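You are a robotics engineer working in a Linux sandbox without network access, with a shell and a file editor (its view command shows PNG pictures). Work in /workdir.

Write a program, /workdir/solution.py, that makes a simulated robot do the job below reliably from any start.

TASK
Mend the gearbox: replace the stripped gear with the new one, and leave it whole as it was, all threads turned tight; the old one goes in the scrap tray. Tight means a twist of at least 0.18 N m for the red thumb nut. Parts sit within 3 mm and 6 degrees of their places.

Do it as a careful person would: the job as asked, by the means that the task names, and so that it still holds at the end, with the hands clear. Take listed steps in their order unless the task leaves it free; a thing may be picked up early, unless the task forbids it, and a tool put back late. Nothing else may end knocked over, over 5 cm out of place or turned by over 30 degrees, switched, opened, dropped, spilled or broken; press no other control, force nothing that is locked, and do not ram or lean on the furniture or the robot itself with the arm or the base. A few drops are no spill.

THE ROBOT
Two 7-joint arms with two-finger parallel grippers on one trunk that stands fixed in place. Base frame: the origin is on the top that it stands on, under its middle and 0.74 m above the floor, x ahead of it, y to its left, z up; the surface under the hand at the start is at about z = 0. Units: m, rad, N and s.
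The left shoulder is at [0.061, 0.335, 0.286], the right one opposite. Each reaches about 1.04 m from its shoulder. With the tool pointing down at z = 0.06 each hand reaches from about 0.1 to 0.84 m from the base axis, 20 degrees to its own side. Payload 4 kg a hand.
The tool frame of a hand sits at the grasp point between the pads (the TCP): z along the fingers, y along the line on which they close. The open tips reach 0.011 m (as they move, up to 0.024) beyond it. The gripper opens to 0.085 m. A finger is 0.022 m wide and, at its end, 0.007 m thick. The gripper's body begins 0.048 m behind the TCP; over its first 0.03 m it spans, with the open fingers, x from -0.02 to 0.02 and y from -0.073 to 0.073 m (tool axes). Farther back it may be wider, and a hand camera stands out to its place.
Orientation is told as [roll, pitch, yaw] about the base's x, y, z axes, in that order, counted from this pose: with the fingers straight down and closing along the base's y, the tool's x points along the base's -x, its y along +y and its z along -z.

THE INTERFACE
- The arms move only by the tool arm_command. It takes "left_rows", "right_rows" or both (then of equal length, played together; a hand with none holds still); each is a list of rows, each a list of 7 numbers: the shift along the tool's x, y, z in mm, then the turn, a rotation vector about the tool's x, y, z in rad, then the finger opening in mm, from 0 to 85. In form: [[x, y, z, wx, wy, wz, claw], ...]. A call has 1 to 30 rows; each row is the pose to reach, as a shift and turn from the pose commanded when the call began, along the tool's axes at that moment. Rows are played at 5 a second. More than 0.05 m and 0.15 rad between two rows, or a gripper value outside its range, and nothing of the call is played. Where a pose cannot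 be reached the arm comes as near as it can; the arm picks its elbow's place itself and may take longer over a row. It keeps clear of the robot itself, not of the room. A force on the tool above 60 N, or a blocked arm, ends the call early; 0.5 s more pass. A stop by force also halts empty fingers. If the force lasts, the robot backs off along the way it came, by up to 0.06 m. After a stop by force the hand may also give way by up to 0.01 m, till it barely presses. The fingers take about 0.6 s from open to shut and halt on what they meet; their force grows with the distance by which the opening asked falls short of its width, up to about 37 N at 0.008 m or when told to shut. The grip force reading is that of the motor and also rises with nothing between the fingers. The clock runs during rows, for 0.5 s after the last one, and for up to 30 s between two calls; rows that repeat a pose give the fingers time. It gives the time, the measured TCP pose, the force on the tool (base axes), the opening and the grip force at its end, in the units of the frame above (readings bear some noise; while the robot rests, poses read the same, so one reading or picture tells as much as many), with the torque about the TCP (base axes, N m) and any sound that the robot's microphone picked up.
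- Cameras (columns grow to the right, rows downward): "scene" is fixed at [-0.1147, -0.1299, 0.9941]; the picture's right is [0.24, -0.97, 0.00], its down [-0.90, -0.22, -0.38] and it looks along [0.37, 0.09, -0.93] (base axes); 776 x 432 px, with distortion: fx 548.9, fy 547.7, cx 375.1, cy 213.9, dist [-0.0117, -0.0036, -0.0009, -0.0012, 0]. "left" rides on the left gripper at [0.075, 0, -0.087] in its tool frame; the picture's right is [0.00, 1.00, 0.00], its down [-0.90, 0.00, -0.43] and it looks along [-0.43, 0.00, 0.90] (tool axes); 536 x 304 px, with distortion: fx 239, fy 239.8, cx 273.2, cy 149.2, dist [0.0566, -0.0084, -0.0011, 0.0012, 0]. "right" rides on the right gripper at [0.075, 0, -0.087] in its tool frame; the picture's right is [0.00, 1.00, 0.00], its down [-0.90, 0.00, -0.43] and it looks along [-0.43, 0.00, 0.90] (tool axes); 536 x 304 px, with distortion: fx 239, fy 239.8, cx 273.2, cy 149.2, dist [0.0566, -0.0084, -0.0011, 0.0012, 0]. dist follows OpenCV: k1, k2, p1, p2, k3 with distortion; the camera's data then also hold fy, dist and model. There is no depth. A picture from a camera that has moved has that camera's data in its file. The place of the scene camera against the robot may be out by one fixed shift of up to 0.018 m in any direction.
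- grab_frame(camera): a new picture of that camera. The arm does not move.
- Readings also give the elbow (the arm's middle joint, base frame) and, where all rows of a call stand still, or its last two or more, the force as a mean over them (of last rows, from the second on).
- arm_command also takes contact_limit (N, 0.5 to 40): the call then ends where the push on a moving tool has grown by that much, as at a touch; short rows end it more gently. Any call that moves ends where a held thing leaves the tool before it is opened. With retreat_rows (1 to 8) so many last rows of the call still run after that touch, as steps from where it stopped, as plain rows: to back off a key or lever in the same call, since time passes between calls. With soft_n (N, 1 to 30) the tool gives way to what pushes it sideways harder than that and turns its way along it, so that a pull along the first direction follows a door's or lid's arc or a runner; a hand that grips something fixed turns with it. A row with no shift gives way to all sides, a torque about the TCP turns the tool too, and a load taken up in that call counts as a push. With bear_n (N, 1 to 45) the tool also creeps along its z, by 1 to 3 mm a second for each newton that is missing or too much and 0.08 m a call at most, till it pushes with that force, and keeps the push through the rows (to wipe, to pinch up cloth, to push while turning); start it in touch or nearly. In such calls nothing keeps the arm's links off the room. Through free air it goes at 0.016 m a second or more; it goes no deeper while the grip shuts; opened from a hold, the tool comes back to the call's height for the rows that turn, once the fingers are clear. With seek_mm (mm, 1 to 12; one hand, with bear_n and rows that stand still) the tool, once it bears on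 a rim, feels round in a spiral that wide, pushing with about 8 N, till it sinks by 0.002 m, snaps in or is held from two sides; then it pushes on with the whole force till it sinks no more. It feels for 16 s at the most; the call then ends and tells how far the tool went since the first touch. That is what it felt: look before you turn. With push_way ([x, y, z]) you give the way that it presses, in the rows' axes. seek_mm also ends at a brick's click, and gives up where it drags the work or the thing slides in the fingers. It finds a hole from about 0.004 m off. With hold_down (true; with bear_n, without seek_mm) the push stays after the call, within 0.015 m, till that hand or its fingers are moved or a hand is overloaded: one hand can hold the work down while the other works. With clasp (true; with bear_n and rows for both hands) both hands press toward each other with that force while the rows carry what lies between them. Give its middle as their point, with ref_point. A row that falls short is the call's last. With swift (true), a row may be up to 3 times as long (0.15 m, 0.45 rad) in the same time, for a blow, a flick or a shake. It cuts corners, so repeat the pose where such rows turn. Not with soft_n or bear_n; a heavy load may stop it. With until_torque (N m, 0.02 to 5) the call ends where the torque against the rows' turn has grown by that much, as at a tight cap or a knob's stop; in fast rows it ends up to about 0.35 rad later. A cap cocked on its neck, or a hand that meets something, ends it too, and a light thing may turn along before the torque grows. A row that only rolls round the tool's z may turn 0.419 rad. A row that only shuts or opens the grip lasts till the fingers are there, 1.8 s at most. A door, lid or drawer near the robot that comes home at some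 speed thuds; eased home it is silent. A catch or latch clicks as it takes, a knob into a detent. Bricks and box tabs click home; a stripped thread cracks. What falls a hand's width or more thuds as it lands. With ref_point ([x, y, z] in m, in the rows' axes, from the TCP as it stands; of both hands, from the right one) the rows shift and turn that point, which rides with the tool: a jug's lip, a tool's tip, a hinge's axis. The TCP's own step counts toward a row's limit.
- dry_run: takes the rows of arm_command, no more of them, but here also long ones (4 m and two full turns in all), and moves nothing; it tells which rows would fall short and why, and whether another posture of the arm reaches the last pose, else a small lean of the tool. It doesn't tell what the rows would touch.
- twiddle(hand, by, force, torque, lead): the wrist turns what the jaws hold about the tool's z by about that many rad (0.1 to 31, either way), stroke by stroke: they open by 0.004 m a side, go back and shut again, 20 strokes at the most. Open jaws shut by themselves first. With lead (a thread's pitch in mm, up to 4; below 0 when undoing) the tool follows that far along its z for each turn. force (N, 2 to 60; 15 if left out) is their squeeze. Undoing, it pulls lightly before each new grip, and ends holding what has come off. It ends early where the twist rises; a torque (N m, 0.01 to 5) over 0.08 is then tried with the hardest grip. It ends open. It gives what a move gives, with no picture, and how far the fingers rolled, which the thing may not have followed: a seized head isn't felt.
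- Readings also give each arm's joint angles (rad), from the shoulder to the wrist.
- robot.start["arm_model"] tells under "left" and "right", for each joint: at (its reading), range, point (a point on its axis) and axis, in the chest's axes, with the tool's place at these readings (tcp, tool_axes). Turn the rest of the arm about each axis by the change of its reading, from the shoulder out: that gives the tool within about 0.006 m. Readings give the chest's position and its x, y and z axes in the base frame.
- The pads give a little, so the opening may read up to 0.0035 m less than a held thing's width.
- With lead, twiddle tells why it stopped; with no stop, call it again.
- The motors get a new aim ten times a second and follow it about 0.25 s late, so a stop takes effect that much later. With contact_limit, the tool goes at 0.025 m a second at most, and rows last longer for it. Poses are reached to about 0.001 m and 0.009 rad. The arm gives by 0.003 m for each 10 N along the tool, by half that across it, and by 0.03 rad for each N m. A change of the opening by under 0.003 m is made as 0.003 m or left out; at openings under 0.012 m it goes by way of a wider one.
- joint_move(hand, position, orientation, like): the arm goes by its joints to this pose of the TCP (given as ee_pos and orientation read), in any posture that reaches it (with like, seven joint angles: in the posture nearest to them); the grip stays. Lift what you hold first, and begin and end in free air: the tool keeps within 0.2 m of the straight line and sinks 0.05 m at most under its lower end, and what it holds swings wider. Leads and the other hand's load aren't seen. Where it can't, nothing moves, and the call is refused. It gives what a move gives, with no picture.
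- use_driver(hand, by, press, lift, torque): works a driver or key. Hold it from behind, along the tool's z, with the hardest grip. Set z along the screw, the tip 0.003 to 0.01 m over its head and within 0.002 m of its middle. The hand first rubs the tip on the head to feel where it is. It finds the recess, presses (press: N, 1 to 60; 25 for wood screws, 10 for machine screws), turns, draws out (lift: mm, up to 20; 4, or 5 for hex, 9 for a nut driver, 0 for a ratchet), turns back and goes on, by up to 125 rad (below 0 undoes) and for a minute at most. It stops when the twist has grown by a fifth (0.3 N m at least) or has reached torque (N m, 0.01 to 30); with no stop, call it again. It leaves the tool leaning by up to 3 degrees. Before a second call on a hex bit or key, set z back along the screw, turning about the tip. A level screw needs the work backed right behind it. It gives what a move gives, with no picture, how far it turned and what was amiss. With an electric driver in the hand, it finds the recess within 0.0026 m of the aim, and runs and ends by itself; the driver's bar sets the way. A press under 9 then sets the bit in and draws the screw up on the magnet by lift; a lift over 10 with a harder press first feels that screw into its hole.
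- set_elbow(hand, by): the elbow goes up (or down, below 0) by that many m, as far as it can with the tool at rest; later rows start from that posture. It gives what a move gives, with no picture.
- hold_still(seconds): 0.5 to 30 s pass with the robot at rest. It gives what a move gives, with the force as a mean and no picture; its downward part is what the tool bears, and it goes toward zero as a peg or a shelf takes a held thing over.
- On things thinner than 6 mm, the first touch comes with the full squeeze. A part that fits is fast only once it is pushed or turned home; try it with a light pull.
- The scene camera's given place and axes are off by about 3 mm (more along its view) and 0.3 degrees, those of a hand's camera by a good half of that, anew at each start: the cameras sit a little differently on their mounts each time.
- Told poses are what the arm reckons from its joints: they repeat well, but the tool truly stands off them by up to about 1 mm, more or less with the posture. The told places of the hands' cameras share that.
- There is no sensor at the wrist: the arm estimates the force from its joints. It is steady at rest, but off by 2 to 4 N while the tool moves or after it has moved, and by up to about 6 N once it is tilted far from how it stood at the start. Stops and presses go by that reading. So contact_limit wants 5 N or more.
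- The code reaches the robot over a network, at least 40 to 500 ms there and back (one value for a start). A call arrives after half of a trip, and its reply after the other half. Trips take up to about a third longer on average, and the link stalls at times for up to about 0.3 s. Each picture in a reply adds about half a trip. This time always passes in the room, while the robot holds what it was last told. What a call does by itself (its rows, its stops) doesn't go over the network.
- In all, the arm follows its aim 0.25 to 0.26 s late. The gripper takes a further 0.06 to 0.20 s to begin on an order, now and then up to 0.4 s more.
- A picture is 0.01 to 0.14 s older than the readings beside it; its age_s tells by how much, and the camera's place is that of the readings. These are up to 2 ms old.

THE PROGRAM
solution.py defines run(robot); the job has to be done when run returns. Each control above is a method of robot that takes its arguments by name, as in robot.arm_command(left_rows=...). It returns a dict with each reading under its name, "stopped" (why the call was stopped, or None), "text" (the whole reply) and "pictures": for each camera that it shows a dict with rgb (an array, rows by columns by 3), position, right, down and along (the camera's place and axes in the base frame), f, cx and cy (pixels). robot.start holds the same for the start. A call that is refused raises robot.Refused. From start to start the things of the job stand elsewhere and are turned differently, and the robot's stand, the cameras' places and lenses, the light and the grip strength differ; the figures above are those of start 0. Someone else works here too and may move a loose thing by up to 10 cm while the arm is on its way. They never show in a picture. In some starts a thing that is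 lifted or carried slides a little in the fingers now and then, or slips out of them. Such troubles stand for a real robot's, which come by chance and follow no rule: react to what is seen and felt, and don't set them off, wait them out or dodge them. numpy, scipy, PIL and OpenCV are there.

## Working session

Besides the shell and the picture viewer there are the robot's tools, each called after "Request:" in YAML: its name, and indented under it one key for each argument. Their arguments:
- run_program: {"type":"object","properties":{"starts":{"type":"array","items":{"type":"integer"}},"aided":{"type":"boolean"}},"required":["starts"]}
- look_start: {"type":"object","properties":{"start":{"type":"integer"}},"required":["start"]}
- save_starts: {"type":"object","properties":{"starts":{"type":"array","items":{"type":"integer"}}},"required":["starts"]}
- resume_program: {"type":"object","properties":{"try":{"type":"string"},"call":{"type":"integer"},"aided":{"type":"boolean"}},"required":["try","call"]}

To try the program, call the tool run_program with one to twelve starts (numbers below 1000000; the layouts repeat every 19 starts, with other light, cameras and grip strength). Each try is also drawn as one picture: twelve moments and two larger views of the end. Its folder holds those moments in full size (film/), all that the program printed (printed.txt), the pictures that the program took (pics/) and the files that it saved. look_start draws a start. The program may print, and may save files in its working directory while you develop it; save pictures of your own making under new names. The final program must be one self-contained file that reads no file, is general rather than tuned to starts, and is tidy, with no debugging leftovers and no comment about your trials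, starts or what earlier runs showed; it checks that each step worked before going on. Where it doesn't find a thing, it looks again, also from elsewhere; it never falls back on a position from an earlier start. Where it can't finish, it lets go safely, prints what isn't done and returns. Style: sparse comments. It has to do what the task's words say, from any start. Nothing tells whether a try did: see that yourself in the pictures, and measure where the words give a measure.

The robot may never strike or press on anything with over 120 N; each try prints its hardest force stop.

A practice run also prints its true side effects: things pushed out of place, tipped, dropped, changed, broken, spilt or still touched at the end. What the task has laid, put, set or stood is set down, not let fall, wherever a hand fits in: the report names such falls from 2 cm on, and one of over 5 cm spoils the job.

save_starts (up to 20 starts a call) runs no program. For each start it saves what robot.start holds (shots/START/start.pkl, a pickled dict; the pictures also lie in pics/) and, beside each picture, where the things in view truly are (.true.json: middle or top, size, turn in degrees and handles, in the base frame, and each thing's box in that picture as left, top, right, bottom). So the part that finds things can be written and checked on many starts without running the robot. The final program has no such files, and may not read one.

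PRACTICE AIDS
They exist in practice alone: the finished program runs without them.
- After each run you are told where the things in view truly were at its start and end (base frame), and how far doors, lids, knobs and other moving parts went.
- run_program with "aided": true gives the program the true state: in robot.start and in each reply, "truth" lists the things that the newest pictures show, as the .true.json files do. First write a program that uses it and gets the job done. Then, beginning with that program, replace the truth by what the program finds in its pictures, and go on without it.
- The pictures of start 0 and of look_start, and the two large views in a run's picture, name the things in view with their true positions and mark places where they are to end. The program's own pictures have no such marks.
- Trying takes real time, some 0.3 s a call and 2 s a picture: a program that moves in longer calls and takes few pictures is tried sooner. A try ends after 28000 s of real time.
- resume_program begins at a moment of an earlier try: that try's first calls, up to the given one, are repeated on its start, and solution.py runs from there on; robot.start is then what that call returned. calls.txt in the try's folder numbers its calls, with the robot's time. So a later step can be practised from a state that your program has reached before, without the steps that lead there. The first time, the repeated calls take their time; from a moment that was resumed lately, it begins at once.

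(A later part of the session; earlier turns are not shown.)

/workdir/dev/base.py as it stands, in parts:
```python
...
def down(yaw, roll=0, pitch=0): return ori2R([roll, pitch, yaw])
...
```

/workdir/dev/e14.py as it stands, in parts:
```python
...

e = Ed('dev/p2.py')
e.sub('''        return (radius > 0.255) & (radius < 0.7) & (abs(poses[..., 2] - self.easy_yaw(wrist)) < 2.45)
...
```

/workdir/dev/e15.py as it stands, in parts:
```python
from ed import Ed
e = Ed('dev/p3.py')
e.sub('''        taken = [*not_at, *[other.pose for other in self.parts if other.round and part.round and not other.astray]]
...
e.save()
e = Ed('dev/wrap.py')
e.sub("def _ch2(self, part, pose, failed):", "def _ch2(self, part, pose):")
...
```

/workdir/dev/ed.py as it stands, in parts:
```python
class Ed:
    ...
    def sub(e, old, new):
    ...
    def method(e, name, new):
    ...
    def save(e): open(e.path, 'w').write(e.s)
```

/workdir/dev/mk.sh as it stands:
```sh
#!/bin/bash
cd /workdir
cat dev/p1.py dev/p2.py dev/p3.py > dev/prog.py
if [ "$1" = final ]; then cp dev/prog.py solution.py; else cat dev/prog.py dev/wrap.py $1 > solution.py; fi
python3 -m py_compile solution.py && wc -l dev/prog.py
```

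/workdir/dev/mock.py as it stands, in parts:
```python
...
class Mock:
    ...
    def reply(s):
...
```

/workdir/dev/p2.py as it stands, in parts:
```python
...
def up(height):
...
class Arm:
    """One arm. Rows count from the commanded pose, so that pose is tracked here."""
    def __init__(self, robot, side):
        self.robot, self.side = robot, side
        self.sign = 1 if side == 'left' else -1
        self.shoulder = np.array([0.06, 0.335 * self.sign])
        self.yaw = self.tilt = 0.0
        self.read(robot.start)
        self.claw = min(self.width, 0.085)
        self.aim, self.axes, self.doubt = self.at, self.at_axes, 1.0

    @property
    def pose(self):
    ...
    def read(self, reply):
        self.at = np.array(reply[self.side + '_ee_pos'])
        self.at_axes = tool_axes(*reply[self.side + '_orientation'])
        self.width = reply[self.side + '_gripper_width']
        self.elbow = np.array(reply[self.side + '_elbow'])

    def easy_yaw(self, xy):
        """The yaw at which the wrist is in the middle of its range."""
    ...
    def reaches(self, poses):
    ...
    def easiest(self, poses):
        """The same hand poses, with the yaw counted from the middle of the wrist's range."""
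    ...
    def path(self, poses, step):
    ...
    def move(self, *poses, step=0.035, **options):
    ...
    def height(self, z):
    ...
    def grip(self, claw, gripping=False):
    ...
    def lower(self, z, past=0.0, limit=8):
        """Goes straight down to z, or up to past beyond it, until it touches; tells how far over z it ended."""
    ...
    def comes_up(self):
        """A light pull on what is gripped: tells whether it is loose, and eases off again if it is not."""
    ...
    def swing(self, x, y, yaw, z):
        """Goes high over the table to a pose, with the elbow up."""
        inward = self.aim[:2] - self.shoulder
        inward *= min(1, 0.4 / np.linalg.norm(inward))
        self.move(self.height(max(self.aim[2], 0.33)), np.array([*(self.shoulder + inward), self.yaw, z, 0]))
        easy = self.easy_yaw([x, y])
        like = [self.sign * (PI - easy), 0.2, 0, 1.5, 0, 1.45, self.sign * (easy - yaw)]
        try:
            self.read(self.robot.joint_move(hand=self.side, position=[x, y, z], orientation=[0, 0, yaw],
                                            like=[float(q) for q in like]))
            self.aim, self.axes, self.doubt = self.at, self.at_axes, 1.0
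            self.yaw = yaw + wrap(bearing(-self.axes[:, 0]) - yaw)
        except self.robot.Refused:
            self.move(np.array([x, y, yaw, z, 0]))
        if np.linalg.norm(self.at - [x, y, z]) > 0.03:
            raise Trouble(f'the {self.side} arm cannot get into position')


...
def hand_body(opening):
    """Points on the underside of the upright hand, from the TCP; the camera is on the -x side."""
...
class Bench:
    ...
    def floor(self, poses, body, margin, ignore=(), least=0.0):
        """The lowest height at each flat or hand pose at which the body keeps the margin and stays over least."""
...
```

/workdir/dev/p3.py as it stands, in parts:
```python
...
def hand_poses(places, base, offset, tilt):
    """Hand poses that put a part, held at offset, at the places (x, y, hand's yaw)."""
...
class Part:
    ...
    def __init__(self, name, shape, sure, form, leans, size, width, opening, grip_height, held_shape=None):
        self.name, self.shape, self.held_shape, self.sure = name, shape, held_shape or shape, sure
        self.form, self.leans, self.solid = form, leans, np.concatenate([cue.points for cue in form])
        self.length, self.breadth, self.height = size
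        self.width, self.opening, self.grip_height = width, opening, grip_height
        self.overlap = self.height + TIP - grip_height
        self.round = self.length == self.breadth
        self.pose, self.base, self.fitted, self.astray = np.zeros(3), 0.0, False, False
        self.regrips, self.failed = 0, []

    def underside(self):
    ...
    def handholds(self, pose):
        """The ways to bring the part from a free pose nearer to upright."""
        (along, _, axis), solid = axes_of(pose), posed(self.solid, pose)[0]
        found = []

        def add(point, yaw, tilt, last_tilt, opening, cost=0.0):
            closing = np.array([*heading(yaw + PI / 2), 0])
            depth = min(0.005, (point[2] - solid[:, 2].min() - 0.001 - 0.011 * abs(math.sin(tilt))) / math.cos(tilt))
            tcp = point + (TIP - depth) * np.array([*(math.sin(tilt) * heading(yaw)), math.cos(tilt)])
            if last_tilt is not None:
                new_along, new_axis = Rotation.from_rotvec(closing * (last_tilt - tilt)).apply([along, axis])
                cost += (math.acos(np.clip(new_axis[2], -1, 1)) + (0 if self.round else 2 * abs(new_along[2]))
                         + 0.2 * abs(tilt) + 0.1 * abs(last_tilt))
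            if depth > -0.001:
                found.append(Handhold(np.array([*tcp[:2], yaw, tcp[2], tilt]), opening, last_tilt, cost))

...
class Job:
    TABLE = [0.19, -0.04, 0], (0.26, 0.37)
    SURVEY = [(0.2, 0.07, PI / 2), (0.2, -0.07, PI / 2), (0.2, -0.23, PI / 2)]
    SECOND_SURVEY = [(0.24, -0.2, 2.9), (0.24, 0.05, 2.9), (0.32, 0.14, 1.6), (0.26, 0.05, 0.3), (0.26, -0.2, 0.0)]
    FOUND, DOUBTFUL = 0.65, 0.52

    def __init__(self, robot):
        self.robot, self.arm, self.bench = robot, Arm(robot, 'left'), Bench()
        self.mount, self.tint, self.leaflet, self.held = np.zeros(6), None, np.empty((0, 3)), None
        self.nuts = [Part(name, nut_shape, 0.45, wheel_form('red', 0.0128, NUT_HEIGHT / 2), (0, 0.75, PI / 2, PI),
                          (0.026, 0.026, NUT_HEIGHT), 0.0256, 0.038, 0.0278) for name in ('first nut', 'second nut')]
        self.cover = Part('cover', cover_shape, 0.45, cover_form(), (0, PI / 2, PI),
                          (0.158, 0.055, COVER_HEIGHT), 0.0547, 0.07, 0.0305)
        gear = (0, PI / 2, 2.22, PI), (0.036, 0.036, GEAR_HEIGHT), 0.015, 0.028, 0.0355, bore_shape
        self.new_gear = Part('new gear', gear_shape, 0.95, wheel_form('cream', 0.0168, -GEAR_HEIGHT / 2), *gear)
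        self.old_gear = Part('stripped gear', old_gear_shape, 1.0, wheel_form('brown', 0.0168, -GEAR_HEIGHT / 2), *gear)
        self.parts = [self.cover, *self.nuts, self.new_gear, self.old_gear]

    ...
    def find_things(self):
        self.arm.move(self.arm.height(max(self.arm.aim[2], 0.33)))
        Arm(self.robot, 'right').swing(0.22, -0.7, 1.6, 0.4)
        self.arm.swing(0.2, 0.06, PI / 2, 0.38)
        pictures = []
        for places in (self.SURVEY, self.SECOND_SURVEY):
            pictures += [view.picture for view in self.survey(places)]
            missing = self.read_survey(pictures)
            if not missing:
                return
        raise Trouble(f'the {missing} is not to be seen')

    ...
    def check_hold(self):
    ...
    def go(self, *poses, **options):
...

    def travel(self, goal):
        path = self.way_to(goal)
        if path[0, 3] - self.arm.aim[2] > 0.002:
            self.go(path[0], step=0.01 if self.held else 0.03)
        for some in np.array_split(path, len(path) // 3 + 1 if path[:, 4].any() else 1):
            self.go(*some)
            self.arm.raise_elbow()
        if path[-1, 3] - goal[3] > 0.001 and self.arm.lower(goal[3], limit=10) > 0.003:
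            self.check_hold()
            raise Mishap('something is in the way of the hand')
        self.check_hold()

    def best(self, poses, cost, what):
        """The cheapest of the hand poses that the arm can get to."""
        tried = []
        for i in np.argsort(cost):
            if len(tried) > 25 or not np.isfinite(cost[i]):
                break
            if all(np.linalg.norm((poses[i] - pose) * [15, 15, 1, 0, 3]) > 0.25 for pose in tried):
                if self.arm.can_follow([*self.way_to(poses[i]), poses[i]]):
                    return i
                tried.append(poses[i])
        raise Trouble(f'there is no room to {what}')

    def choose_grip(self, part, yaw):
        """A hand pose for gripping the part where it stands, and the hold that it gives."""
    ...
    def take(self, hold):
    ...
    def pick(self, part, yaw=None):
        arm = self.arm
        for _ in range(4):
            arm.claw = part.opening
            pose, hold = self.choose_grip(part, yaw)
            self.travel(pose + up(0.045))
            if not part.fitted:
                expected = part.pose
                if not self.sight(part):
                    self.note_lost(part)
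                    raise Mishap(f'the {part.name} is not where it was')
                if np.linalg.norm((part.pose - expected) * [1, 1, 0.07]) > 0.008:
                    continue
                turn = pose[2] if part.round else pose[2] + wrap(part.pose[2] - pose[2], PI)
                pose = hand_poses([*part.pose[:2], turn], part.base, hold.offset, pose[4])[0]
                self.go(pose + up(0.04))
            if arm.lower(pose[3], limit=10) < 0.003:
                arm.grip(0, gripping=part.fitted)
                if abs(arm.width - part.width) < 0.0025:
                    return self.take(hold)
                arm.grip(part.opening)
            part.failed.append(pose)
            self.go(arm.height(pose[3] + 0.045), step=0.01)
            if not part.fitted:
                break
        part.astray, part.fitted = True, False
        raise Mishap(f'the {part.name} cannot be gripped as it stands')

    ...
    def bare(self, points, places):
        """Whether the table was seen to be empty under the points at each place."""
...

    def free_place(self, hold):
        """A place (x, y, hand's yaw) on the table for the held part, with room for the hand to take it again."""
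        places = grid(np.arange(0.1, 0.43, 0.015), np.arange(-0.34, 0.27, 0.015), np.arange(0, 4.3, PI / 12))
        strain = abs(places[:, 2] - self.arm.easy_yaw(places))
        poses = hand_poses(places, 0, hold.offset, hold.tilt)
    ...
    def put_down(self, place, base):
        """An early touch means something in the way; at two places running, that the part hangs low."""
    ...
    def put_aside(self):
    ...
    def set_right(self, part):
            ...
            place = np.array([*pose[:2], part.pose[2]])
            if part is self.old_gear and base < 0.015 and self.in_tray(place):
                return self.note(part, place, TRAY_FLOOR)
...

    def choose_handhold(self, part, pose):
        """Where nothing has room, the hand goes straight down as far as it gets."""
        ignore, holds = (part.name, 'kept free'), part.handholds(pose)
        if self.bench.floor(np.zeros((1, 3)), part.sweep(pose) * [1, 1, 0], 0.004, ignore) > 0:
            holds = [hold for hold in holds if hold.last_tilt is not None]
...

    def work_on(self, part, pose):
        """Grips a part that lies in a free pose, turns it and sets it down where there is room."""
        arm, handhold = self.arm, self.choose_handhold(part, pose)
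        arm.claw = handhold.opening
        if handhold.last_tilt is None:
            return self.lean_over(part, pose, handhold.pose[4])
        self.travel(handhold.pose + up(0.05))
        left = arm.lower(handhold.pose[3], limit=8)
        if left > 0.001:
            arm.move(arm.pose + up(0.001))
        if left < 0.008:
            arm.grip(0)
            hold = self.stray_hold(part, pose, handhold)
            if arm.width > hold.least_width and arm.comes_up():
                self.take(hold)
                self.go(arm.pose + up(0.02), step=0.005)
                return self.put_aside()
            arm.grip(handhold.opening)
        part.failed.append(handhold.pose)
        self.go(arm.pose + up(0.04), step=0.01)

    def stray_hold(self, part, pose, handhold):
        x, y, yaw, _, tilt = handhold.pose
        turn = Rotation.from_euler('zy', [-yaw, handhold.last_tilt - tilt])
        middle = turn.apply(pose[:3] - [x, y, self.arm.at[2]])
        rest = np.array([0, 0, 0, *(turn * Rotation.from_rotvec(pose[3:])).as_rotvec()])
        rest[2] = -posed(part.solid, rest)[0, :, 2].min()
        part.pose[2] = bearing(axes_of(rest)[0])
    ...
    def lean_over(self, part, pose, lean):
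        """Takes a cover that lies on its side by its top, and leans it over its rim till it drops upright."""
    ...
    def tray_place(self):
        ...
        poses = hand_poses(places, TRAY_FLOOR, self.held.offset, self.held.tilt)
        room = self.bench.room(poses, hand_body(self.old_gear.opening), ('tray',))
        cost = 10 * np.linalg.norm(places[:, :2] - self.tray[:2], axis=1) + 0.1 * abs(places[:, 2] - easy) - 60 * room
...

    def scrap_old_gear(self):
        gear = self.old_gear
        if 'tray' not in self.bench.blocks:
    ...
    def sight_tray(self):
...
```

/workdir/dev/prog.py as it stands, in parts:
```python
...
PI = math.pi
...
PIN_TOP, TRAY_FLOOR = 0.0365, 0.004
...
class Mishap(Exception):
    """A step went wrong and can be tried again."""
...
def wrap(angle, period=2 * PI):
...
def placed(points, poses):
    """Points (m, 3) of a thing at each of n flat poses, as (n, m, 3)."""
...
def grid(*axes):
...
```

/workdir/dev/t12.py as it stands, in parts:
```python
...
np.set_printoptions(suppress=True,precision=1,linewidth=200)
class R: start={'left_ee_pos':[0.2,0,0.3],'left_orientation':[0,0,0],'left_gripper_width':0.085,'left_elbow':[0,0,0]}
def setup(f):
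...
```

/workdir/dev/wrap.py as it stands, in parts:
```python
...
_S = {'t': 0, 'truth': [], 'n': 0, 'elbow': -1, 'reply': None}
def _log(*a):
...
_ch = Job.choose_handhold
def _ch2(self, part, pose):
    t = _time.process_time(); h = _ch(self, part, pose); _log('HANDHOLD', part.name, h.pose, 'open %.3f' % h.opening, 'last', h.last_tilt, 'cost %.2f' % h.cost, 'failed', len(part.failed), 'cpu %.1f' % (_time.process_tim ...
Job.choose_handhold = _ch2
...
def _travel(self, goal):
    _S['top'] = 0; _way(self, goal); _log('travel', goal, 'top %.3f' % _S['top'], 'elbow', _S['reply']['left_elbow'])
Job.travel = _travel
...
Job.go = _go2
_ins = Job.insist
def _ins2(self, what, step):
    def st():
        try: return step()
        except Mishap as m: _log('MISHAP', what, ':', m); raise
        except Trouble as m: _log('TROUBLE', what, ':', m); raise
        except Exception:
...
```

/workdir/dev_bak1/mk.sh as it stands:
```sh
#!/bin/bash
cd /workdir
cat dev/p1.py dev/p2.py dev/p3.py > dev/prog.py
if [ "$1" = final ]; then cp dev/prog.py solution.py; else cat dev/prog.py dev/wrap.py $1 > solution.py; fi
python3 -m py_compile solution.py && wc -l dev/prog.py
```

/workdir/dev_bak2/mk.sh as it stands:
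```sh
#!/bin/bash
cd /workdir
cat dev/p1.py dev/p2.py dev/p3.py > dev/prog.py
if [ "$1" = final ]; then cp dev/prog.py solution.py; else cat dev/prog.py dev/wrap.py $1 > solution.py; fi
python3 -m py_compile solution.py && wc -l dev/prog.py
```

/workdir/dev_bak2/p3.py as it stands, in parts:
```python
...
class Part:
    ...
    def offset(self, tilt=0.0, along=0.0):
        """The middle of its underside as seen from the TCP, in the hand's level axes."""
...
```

```bash
cd /workdir; python3 - <<'E'
import sys; sys.path.insert(0,'dev')
from ed import Ed
e=Ed('dev/p2.py')
e.sub("""        self.elbow = np.array(reply[self.side + '_elbow'])
""","""        self.elbow = np.array(reply[self.side + '_elbow'])
        self.twisted = abs(reply[self.side + '_joint angles'][4]) > 2.2
""")
e.sub("""            self.aim, self.axes, self.doubt = self.at, self.at_axes, 1.0
            self.yaw = yaw""","""            self.aim, self.axes, self.doubt, self.tilt = self.at, self.at_axes, 1.0, 0.0
            self.yaw = yaw""")
e.save()
e=Ed('dev/p3.py')
e.sub("""    FOUND, DOUBTFUL""","""    HOME = 0.2, 0.06, PI / 2, 0.38
    FOUND, DOUBTFUL""")
e.sub("self.arm.swing(0.2, 0.06, PI / 2, 0.38)","self.arm.swing(*self.HOME)")
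e.sub("""    def travel(self, goal):
        path""","""    def untwist(self):
        \"\"\"Swings the arm back into its usual posture if tilting has turned its wrist over; tells whether it did.\"\"\"
        if not self.arm.twisted:
            return False
        self.arm.swing(*self.HOME)
        self.check_hold()
        return not self.arm.twisted

    def travel(self, goal):
        if not self.arm.tilt:
            self.untwist()
        path""")
e.sub("""                tried.append(poses[i])
        raise Trouble""","""                tried.append(poses[i])
        if tried and self.untwist():
            return self.best(poses, cost, what)
        raise Trouble""")
e.sub("""        self.regrips, self.failed = 0, []
""","""        self.regrips, self.failed, self.scrap = 0, [], False
""")
e.sub("""        self.parts = [self.cover""","""        self.old_gear.scrap = True
        self.parts = [self.cover""")
e.sub("""                cost += (math.acos(np.clip(new_axis[2], -1, 1)) + (0 if self.round else 2 * abs(new_along[2]))
                         + 0.2 * abs(tilt) + 0.1 * abs(last_tilt))
""","""                lean = math.acos(np.clip(new_axis[2], -1, 1)) + (0 if self.round else 2 * abs(new_along[2]))
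                cost += (abs(last_tilt) if self.scrap else lean) + 0.2 * abs(tilt) + 0.1 * abs(last_tilt)
""")
e.sub('"""The ways to bring the part from a free pose nearer to upright."""','"""The ways to bring the part from a free pose nearer to upright; scrap is taken as it lies."""')
e.sub("""    def choose_handhold(self, part, pose):
        \"\"\"Where nothing has room, the hand goes straight down as far as it gets.\"\"\"
        ignore, holds = (part.name, 'kept free'), part.handholds(pose)
""","""    def choose_handhold(self, part, pose, steepest):
        \"\"\"Where nothing has room, the hand goes straight down as far as it gets.\"\"\"
        ignore = part.name, 'kept free'
        holds = [hold for hold in part.handholds(pose) if abs(hold.last_tilt or 0) <= steepest]
""")
e.method('work_on','''
    def work_on(self, part, pose):
        """Grips a part that lies in a free pose, turns it as far as there is room for, and sets it down."""
        arm = self.arm
        for steepest in 1.0, 0.65, 0.3, 0.0:
            handhold = self.choose_handhold(part, pose, steepest)
            arm.claw = handhold.opening
            if handhold.last_tilt is None:
                return self.lean_over(part, pose, handhold.pose[4])
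            hold = self.stray_hold(part, pose, handhold)
            if np.isfinite(self.table_places(hold)[2]).any():
                break
        self.travel(handhold.pose + up(0.05))
        left = arm.lower(handhold.pose[3], limit=8)
        if left > 0.001:
            arm.move(arm.pose + up(0.001))
        if left < 0.008:
            hold.offset[2] -= max(left, 0)
            arm.grip(0)
            if arm.width > hold.least_width and arm.comes_up():
                self.take(hold)
                self.go(arm.pose + up(0.02), step=0.005)
                return self.put_in_tray() if part.scrap and 'tray' in self.bench.blocks else self.put_aside()
            arm.grip(handhold.opening)
        part.failed.append(handhold.pose)
        self.go(arm.pose + up(0.04), step=0.01)
''')
e.sub("x, y, yaw, _, tilt = handhold.pose","x, y, yaw, z, tilt = handhold.pose")
e.sub("[x, y, self.arm.at[2]]","[x, y, z]")
e.method('free_place','''
    def table_places(self, hold):
        """Places (x, y, hand's yaw) for a held part, with room to take it again; their hand poses and costs."""
        places = grid(np.arange(0.1, 0.43, 0.015), np.arange(-0.34, 0.27, 0.015), np.arange(0, 4.3, PI / 12))
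        strain = abs(places[:, 2] - self.arm.easy_yaw(places))
        poses = hand_poses(places, 0, hold.offset, hold.tilt)
        then = np.tile(hold.then.pose, (len(places), 1))
        then[:, :2], then[:, 2] = placed(then[:1, :3], places)[:, 0, :2], then[:, 2] + places[:, 2]
        then = self.arm.easiest(then)
        keep = (strain < (1.9 if hold.part.astray else 1.2)) & self.arm.reaches(poses) & self.arm.reaches(then)
        keep &= np.linalg.norm(places[:, :2] - self.arm.shoulder, axis=1) > 0.27
        keep &= self.bench.floor(places, hold.points * [1, 1, 0], 0.012) <= 0
        places, strain, poses, then = places[keep], strain[keep], poses[keep], then[keep]
        if not keep.any():
            return places, poses, strain
        room = np.minimum(self.bench.room(poses + up(0.005 * hold.part.astray), hand_body(hold.opening)),
                          self.bench.room(then + up(0.002 * hold.part.astray), hand_body(hold.then.opening)))
        cost = (np.linalg.norm(places[:, :2] - self.box[:2], axis=1) + 0.03 * strain - 20 * room
                + 0.3 * ~self.bare(hold.points * [1.1, 1.2, 0], places))
        return places, poses, np.where(room > 0.004, cost, np.inf)

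    def free_place(self, hold):
        places, poses, cost = self.table_places(hold)
        return places[self.best(poses, cost, f'put the {hold.part.name} down')]
''')
e.sub("hand_body(self.old_gear.opening), ('tray',))","hand_body(self.held.opening), ('tray',))")
e.sub("""        for _ in range(4):
            place, expected = self.tray_place(), self.tray
            self.travel(hand_poses(place, 0.06, self.held.offset, self.held.tilt)[0])
            self.sight_tray()
            if np.linalg.norm(self.tray[:2] - expected[:2]) < 0.008:
                break
        self.put_down(place, TRAY_FLOOR)
        self.go(self.arm.height(0.11))
""","""        self.put_in_tray()
        self.go(self.arm.height(0.11))
""")
e.sub("""    def scrap_old_gear(self):
""","""    def put_in_tray(self):
        for _ in range(4):
            place, expected = self.tray_place(), self.tray
            self.travel(hand_poses(place, 0.06, self.held.offset, self.held.tilt)[0])
            self.sight_tray()
            if np.linalg.norm(self.tray[:2] - expected[:2]) < 0.008:
                break
        self.put_down(place, TRAY_FLOOR)

    def scrap_old_gear(self):
""")
e.sub("if part is self.old_gear and base < 0.015","if part.scrap and base < 0.015")
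e.save()
e=Ed('dev/wrap.py')
e.sub("def _ch2(self, part, pose):","def _ch2(self, part, pose, *a):")
e.sub("h = _ch(self, part, pose);","h = _ch(self, part, pose, *a);")
e.sub("'elbow', _S['reply']['left_elbow'])","'elbow', _S['reply']['left_elbow'], 'j', _S['reply']['left_joint angles'][4:])")
e.sub("_ins = Job.insist\n","""_sw = Arm.swing
def _sw2(self, *a):
    if self.twisted: _log('MISHAP untwist', self.pose, _S['reply']['left_joint angles'])
    _sw(self, *a)
Arm.swing = _sw2
_minit = Mishap.__init__
Mishap.__init__ = lambda s, *a: (_log('RAISED', *a), _minit(s, *a))[1]
_ins = Job.insist
""")
e.sub("        except Mishap as m: _log('MISHAP', what, ':', m); raise\n","        except Mishap as m: raise\n")
e.save()
E
sed -i "s/RAISED/MISHAP/" dev/wrap.py
sed -i "s/'left_elbow':\[0,0,0\]}/'left_elbow':[0,0,0],'left_joint angles':[0]*7}/" dev/t12.py; grep -n "left_elbow\|choose_handhold\|stray_hold" dev/mock.py dev/cheat.py | cut -c1-200
```

```text
dev/mock.py:35:    ch=j.choose_handhold
dev/mock.py:37:    j.choose_handhold=ch2
```

```bash
cd /workdir; sed -n 1,45p dev/mock.py | cut -c1-170 | grep -n "elbow\|ch2\|reply\|start" 
```

```text
9:        s.pics=[load(f) for f in sorted(glob.glob(run+'/pics/*left.png'))[1:10]]; s.n=0; s.start=s.reply()
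10:    def reply(s):
12:        return {k+'_'+n:v for k in('left','right') for n,v in dict(ee_pos=s.p.copy(),orientation=o,gripper_width=s.w,elbow=[0.2,0.1,0.6]).items()}|dict(stopped=None,text=
18:        return s.reply()
19:    def set_elbow(s,**k): return s.reply()
22:        d=s.reply(); d[hand+'_ee_pos']=position; d[hand+'_orientation']=orientation
27:def start(run):
31:    r,j=start('runs/'+sys.argv[1]); blocks=copy.deepcopy(j.bench.blocks)
36:    def ch2(part,pose): h=ch(part,pose); r.grip=h.opening-0.014 if h.opening>0.03 else 0; print('  hold',h.pose,'open',h.opening,'last',h.last_tilt,'cost %.2f'%h.cost); r
37:    j.choose_handhold=ch2
```

```bash
cd /workdir; sed -i "12s/dict(stopped=None/dict({'left_joint angles':[0]*7,'right_joint angles':[0]*7},stopped=None/; 36s/def ch2(part,pose): h=ch(part,pose)/def ch2(part,pose,*a): h=ch(part,pose,*a)/" dev/mock.py; cat > /tmp/odds.py <<'E'
_ODDS, _MOST = {'first nut': 0.35, 'second nut': 0.35, 'cover': 0.3, 'new gear': 0.7, 'stripped gear': 0.8}, 4
E
dev/mk.sh "dev/drop.py /tmp/odds.py"; python3 dev/mock.py 025_start7 "(0.22,-0.2)" 0.3 2>&1 | grep -v "^     " | cut -c1-110 | head -40
```

```text
1519 dev/prog.py
first nut lean 0.00
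  hold [ 0.22  -0.2    1.178  0.029  0.   ] open 0.04 last 0.0 cost 0.00
first nut lean 0.75
  hold [ 0.223 -0.209  1.871  0.03  -0.39 ] open 0.04 last 0.3 cost 0.17
first nut lean 1.57
  hold [ 0.223 -0.21   1.871  0.03  -0.39 ] open 0.04 last 1.0 cost 0.36
first nut lean 3.14
  hold [ 0.222 -0.209  1.753  0.027 -0.39 ] open 0.04 last 1.0 cost 1.93
new gear lean 0.00
  hold [ 0.22  -0.2    1.178  0.025  0.   ] open 0.048 last 0.0 cost 0.00
new gear lean 1.57
  hold [ 0.22  -0.201  1.871  0.034 -0.39 ] open 0.048 last 1.0 cost 0.36
new gear lean 2.22
  hold [ 0.221 -0.202  1.871  0.033 -0.39 ] open 0.048 last 1.0 cost 1.01
new gear lean 3.14
  hold [ 0.221 -0.207  1.753  0.034 -0.39 ] open 0.048 last 1.0 cost 1.93
cover lean 0.00
  hold [ 0.22  -0.2    0.3    0.035  0.   ] open 0.068 last 0.0 cost 0.00
cover lean 1.57
  hold [ 0.22  -0.2    0.3    0.059  0.   ] open 0.044 last 0.0 cost 1.57
  hold [ 0.22  -0.2    0.3    0.059  0.   ] open 0.044 last 0.0 cost 1.57
  hold [ 0.22  -0.2    0.3    0.059  0.   ] open 0.044 last 0.0 cost 1.57
  hold [ 0.22  -0.2    0.3    0.059  0.   ] open 0.044 last 0.0 cost 1.57
cover lean 3.14
  hold [ 0.166 -0.218  1.871  0.04  -0.39 ] open 0.024 last 1.0 cost 1.93
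```

```bash
cd /workdir; ls dev dev_bak3; wc -l dev/p1.py dev/p2.py dev/p3.py; cat dev/mk.sh; cat dev/h.sh; cat /tmp/odds.py; cat dev/drop.py
```

```text
dev:
base.py
c.sh
cheat.py
crop.py
data.py
drop.py
e1.py
e10.py
e11.py
e12.py
e13.py
e14.py
e15.py
e16.py
e2.py
e3.py
e4.py
e5.py
e6.py
e7.py
e8.py
e9.py
ed.py
h.sh
m1.py
m2.py
meas.py
mk.sh
mock.py
mont.py
p1.py
p2.py
p3.py
pic.py
prog.py
res.py
s.sh
stat.py
t1.py
t10.py
t11.py
t12.py
t13.py
t14.py
t15.py
t2.py
t3.py
t4.py
t5.py
t6.py
t7.py
t8.py
t9.py
tight.py
vis.py
wrap.py

dev_bak3:
p1.py
p2.py
p3.py
  397 dev/p1.py
  276 dev/p2.py
  846 dev/p3.py
 1519 total
#!/bin/bash
cd /workdir
cat dev/p1.py dev/p2.py dev/p3.py > dev/prog.py
if [ "$1" = final ]; then cp dev/prog.py solution.py; else cat dev/prog.py dev/wrap.py $1 > solution.py; fi
python3 -m py_compile solution.py && wc -l dev/prog.py
#!/bin/bash
# recovery lines of runs
for r in "$@"; do echo "== $r"; grep -h "DROP\|HUNT\|HANDHOLD\|MISHAP\|TROUBLE\|Error\|REFUSED\|CHEAT\|leant" $r/log.txt | grep -v "test drop" | sed "s/np.float64//g; s/ cpu.*//; s/  */ /g; s/truth//; s/[][(),]//g; s/ az [-0-9]*//; s/\(\.[0-9][0-9][0-9]\)[0-9]/\1/g; s/ [0-9]* / /" | cut -c1-130 | head -${N:-45}; done
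_ODDS, _MOST = {'first nut': 0.35, 'second nut': 0.35, 'cover': 0.3, 'new gear': 0.7, 'stripped gear': 0.8}, 4


# ---- development only: injected drops
_rng = np.random.default_rng()
_D = {'next': None, 'part': None, 'count': 0}
_ODDS, _MOST = {'first nut': 0.3, 'second nut': 0.3, 'cover': 0.4, 'new gear': 0.5, 'stripped gear': 0.5}, 4
_go_plain = Job.go
def _go3(self, *poses, **k):
    if (self.held and self.held.part) is not _D['part']:
        _D['part'] = self.held and self.held.part
        _D['next'] = _rng.uniform(0, 0.16) if self.held and _rng.random() < (0.1 if self.held.part.astray else _ODDS.get(self.held.part.name, 0)) and _D['count'] < _MOST else None
    if self.held and _D['next'] is not None:
        path = [self.arm.pose, *self.arm.path(poses, 0.008)]
        run = np.cumsum([np.linalg.norm((b - a)[[0, 1, 3]]) for a, b in zip(path, path[1:])])
        if run[-1] > _D['next']:
            i = int(np.searchsorted(run, _D['next']))
            if i: _go_plain(self, *path[1:i + 1][::-3][::-1], **k)
            self.arm.grip(self.held.opening); self.arm.grip(self.held.opening)
            _D['next'] = None; _D['count'] += 1
            _log('DROP', self.held.part.name, self.arm.pose)
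            self.arm.width = -1.0
            raise Mishap('test drop')
        _D['next'] -= run[-1]
    _go_plain(self, *poses, **k)
Job.go = _go3
```

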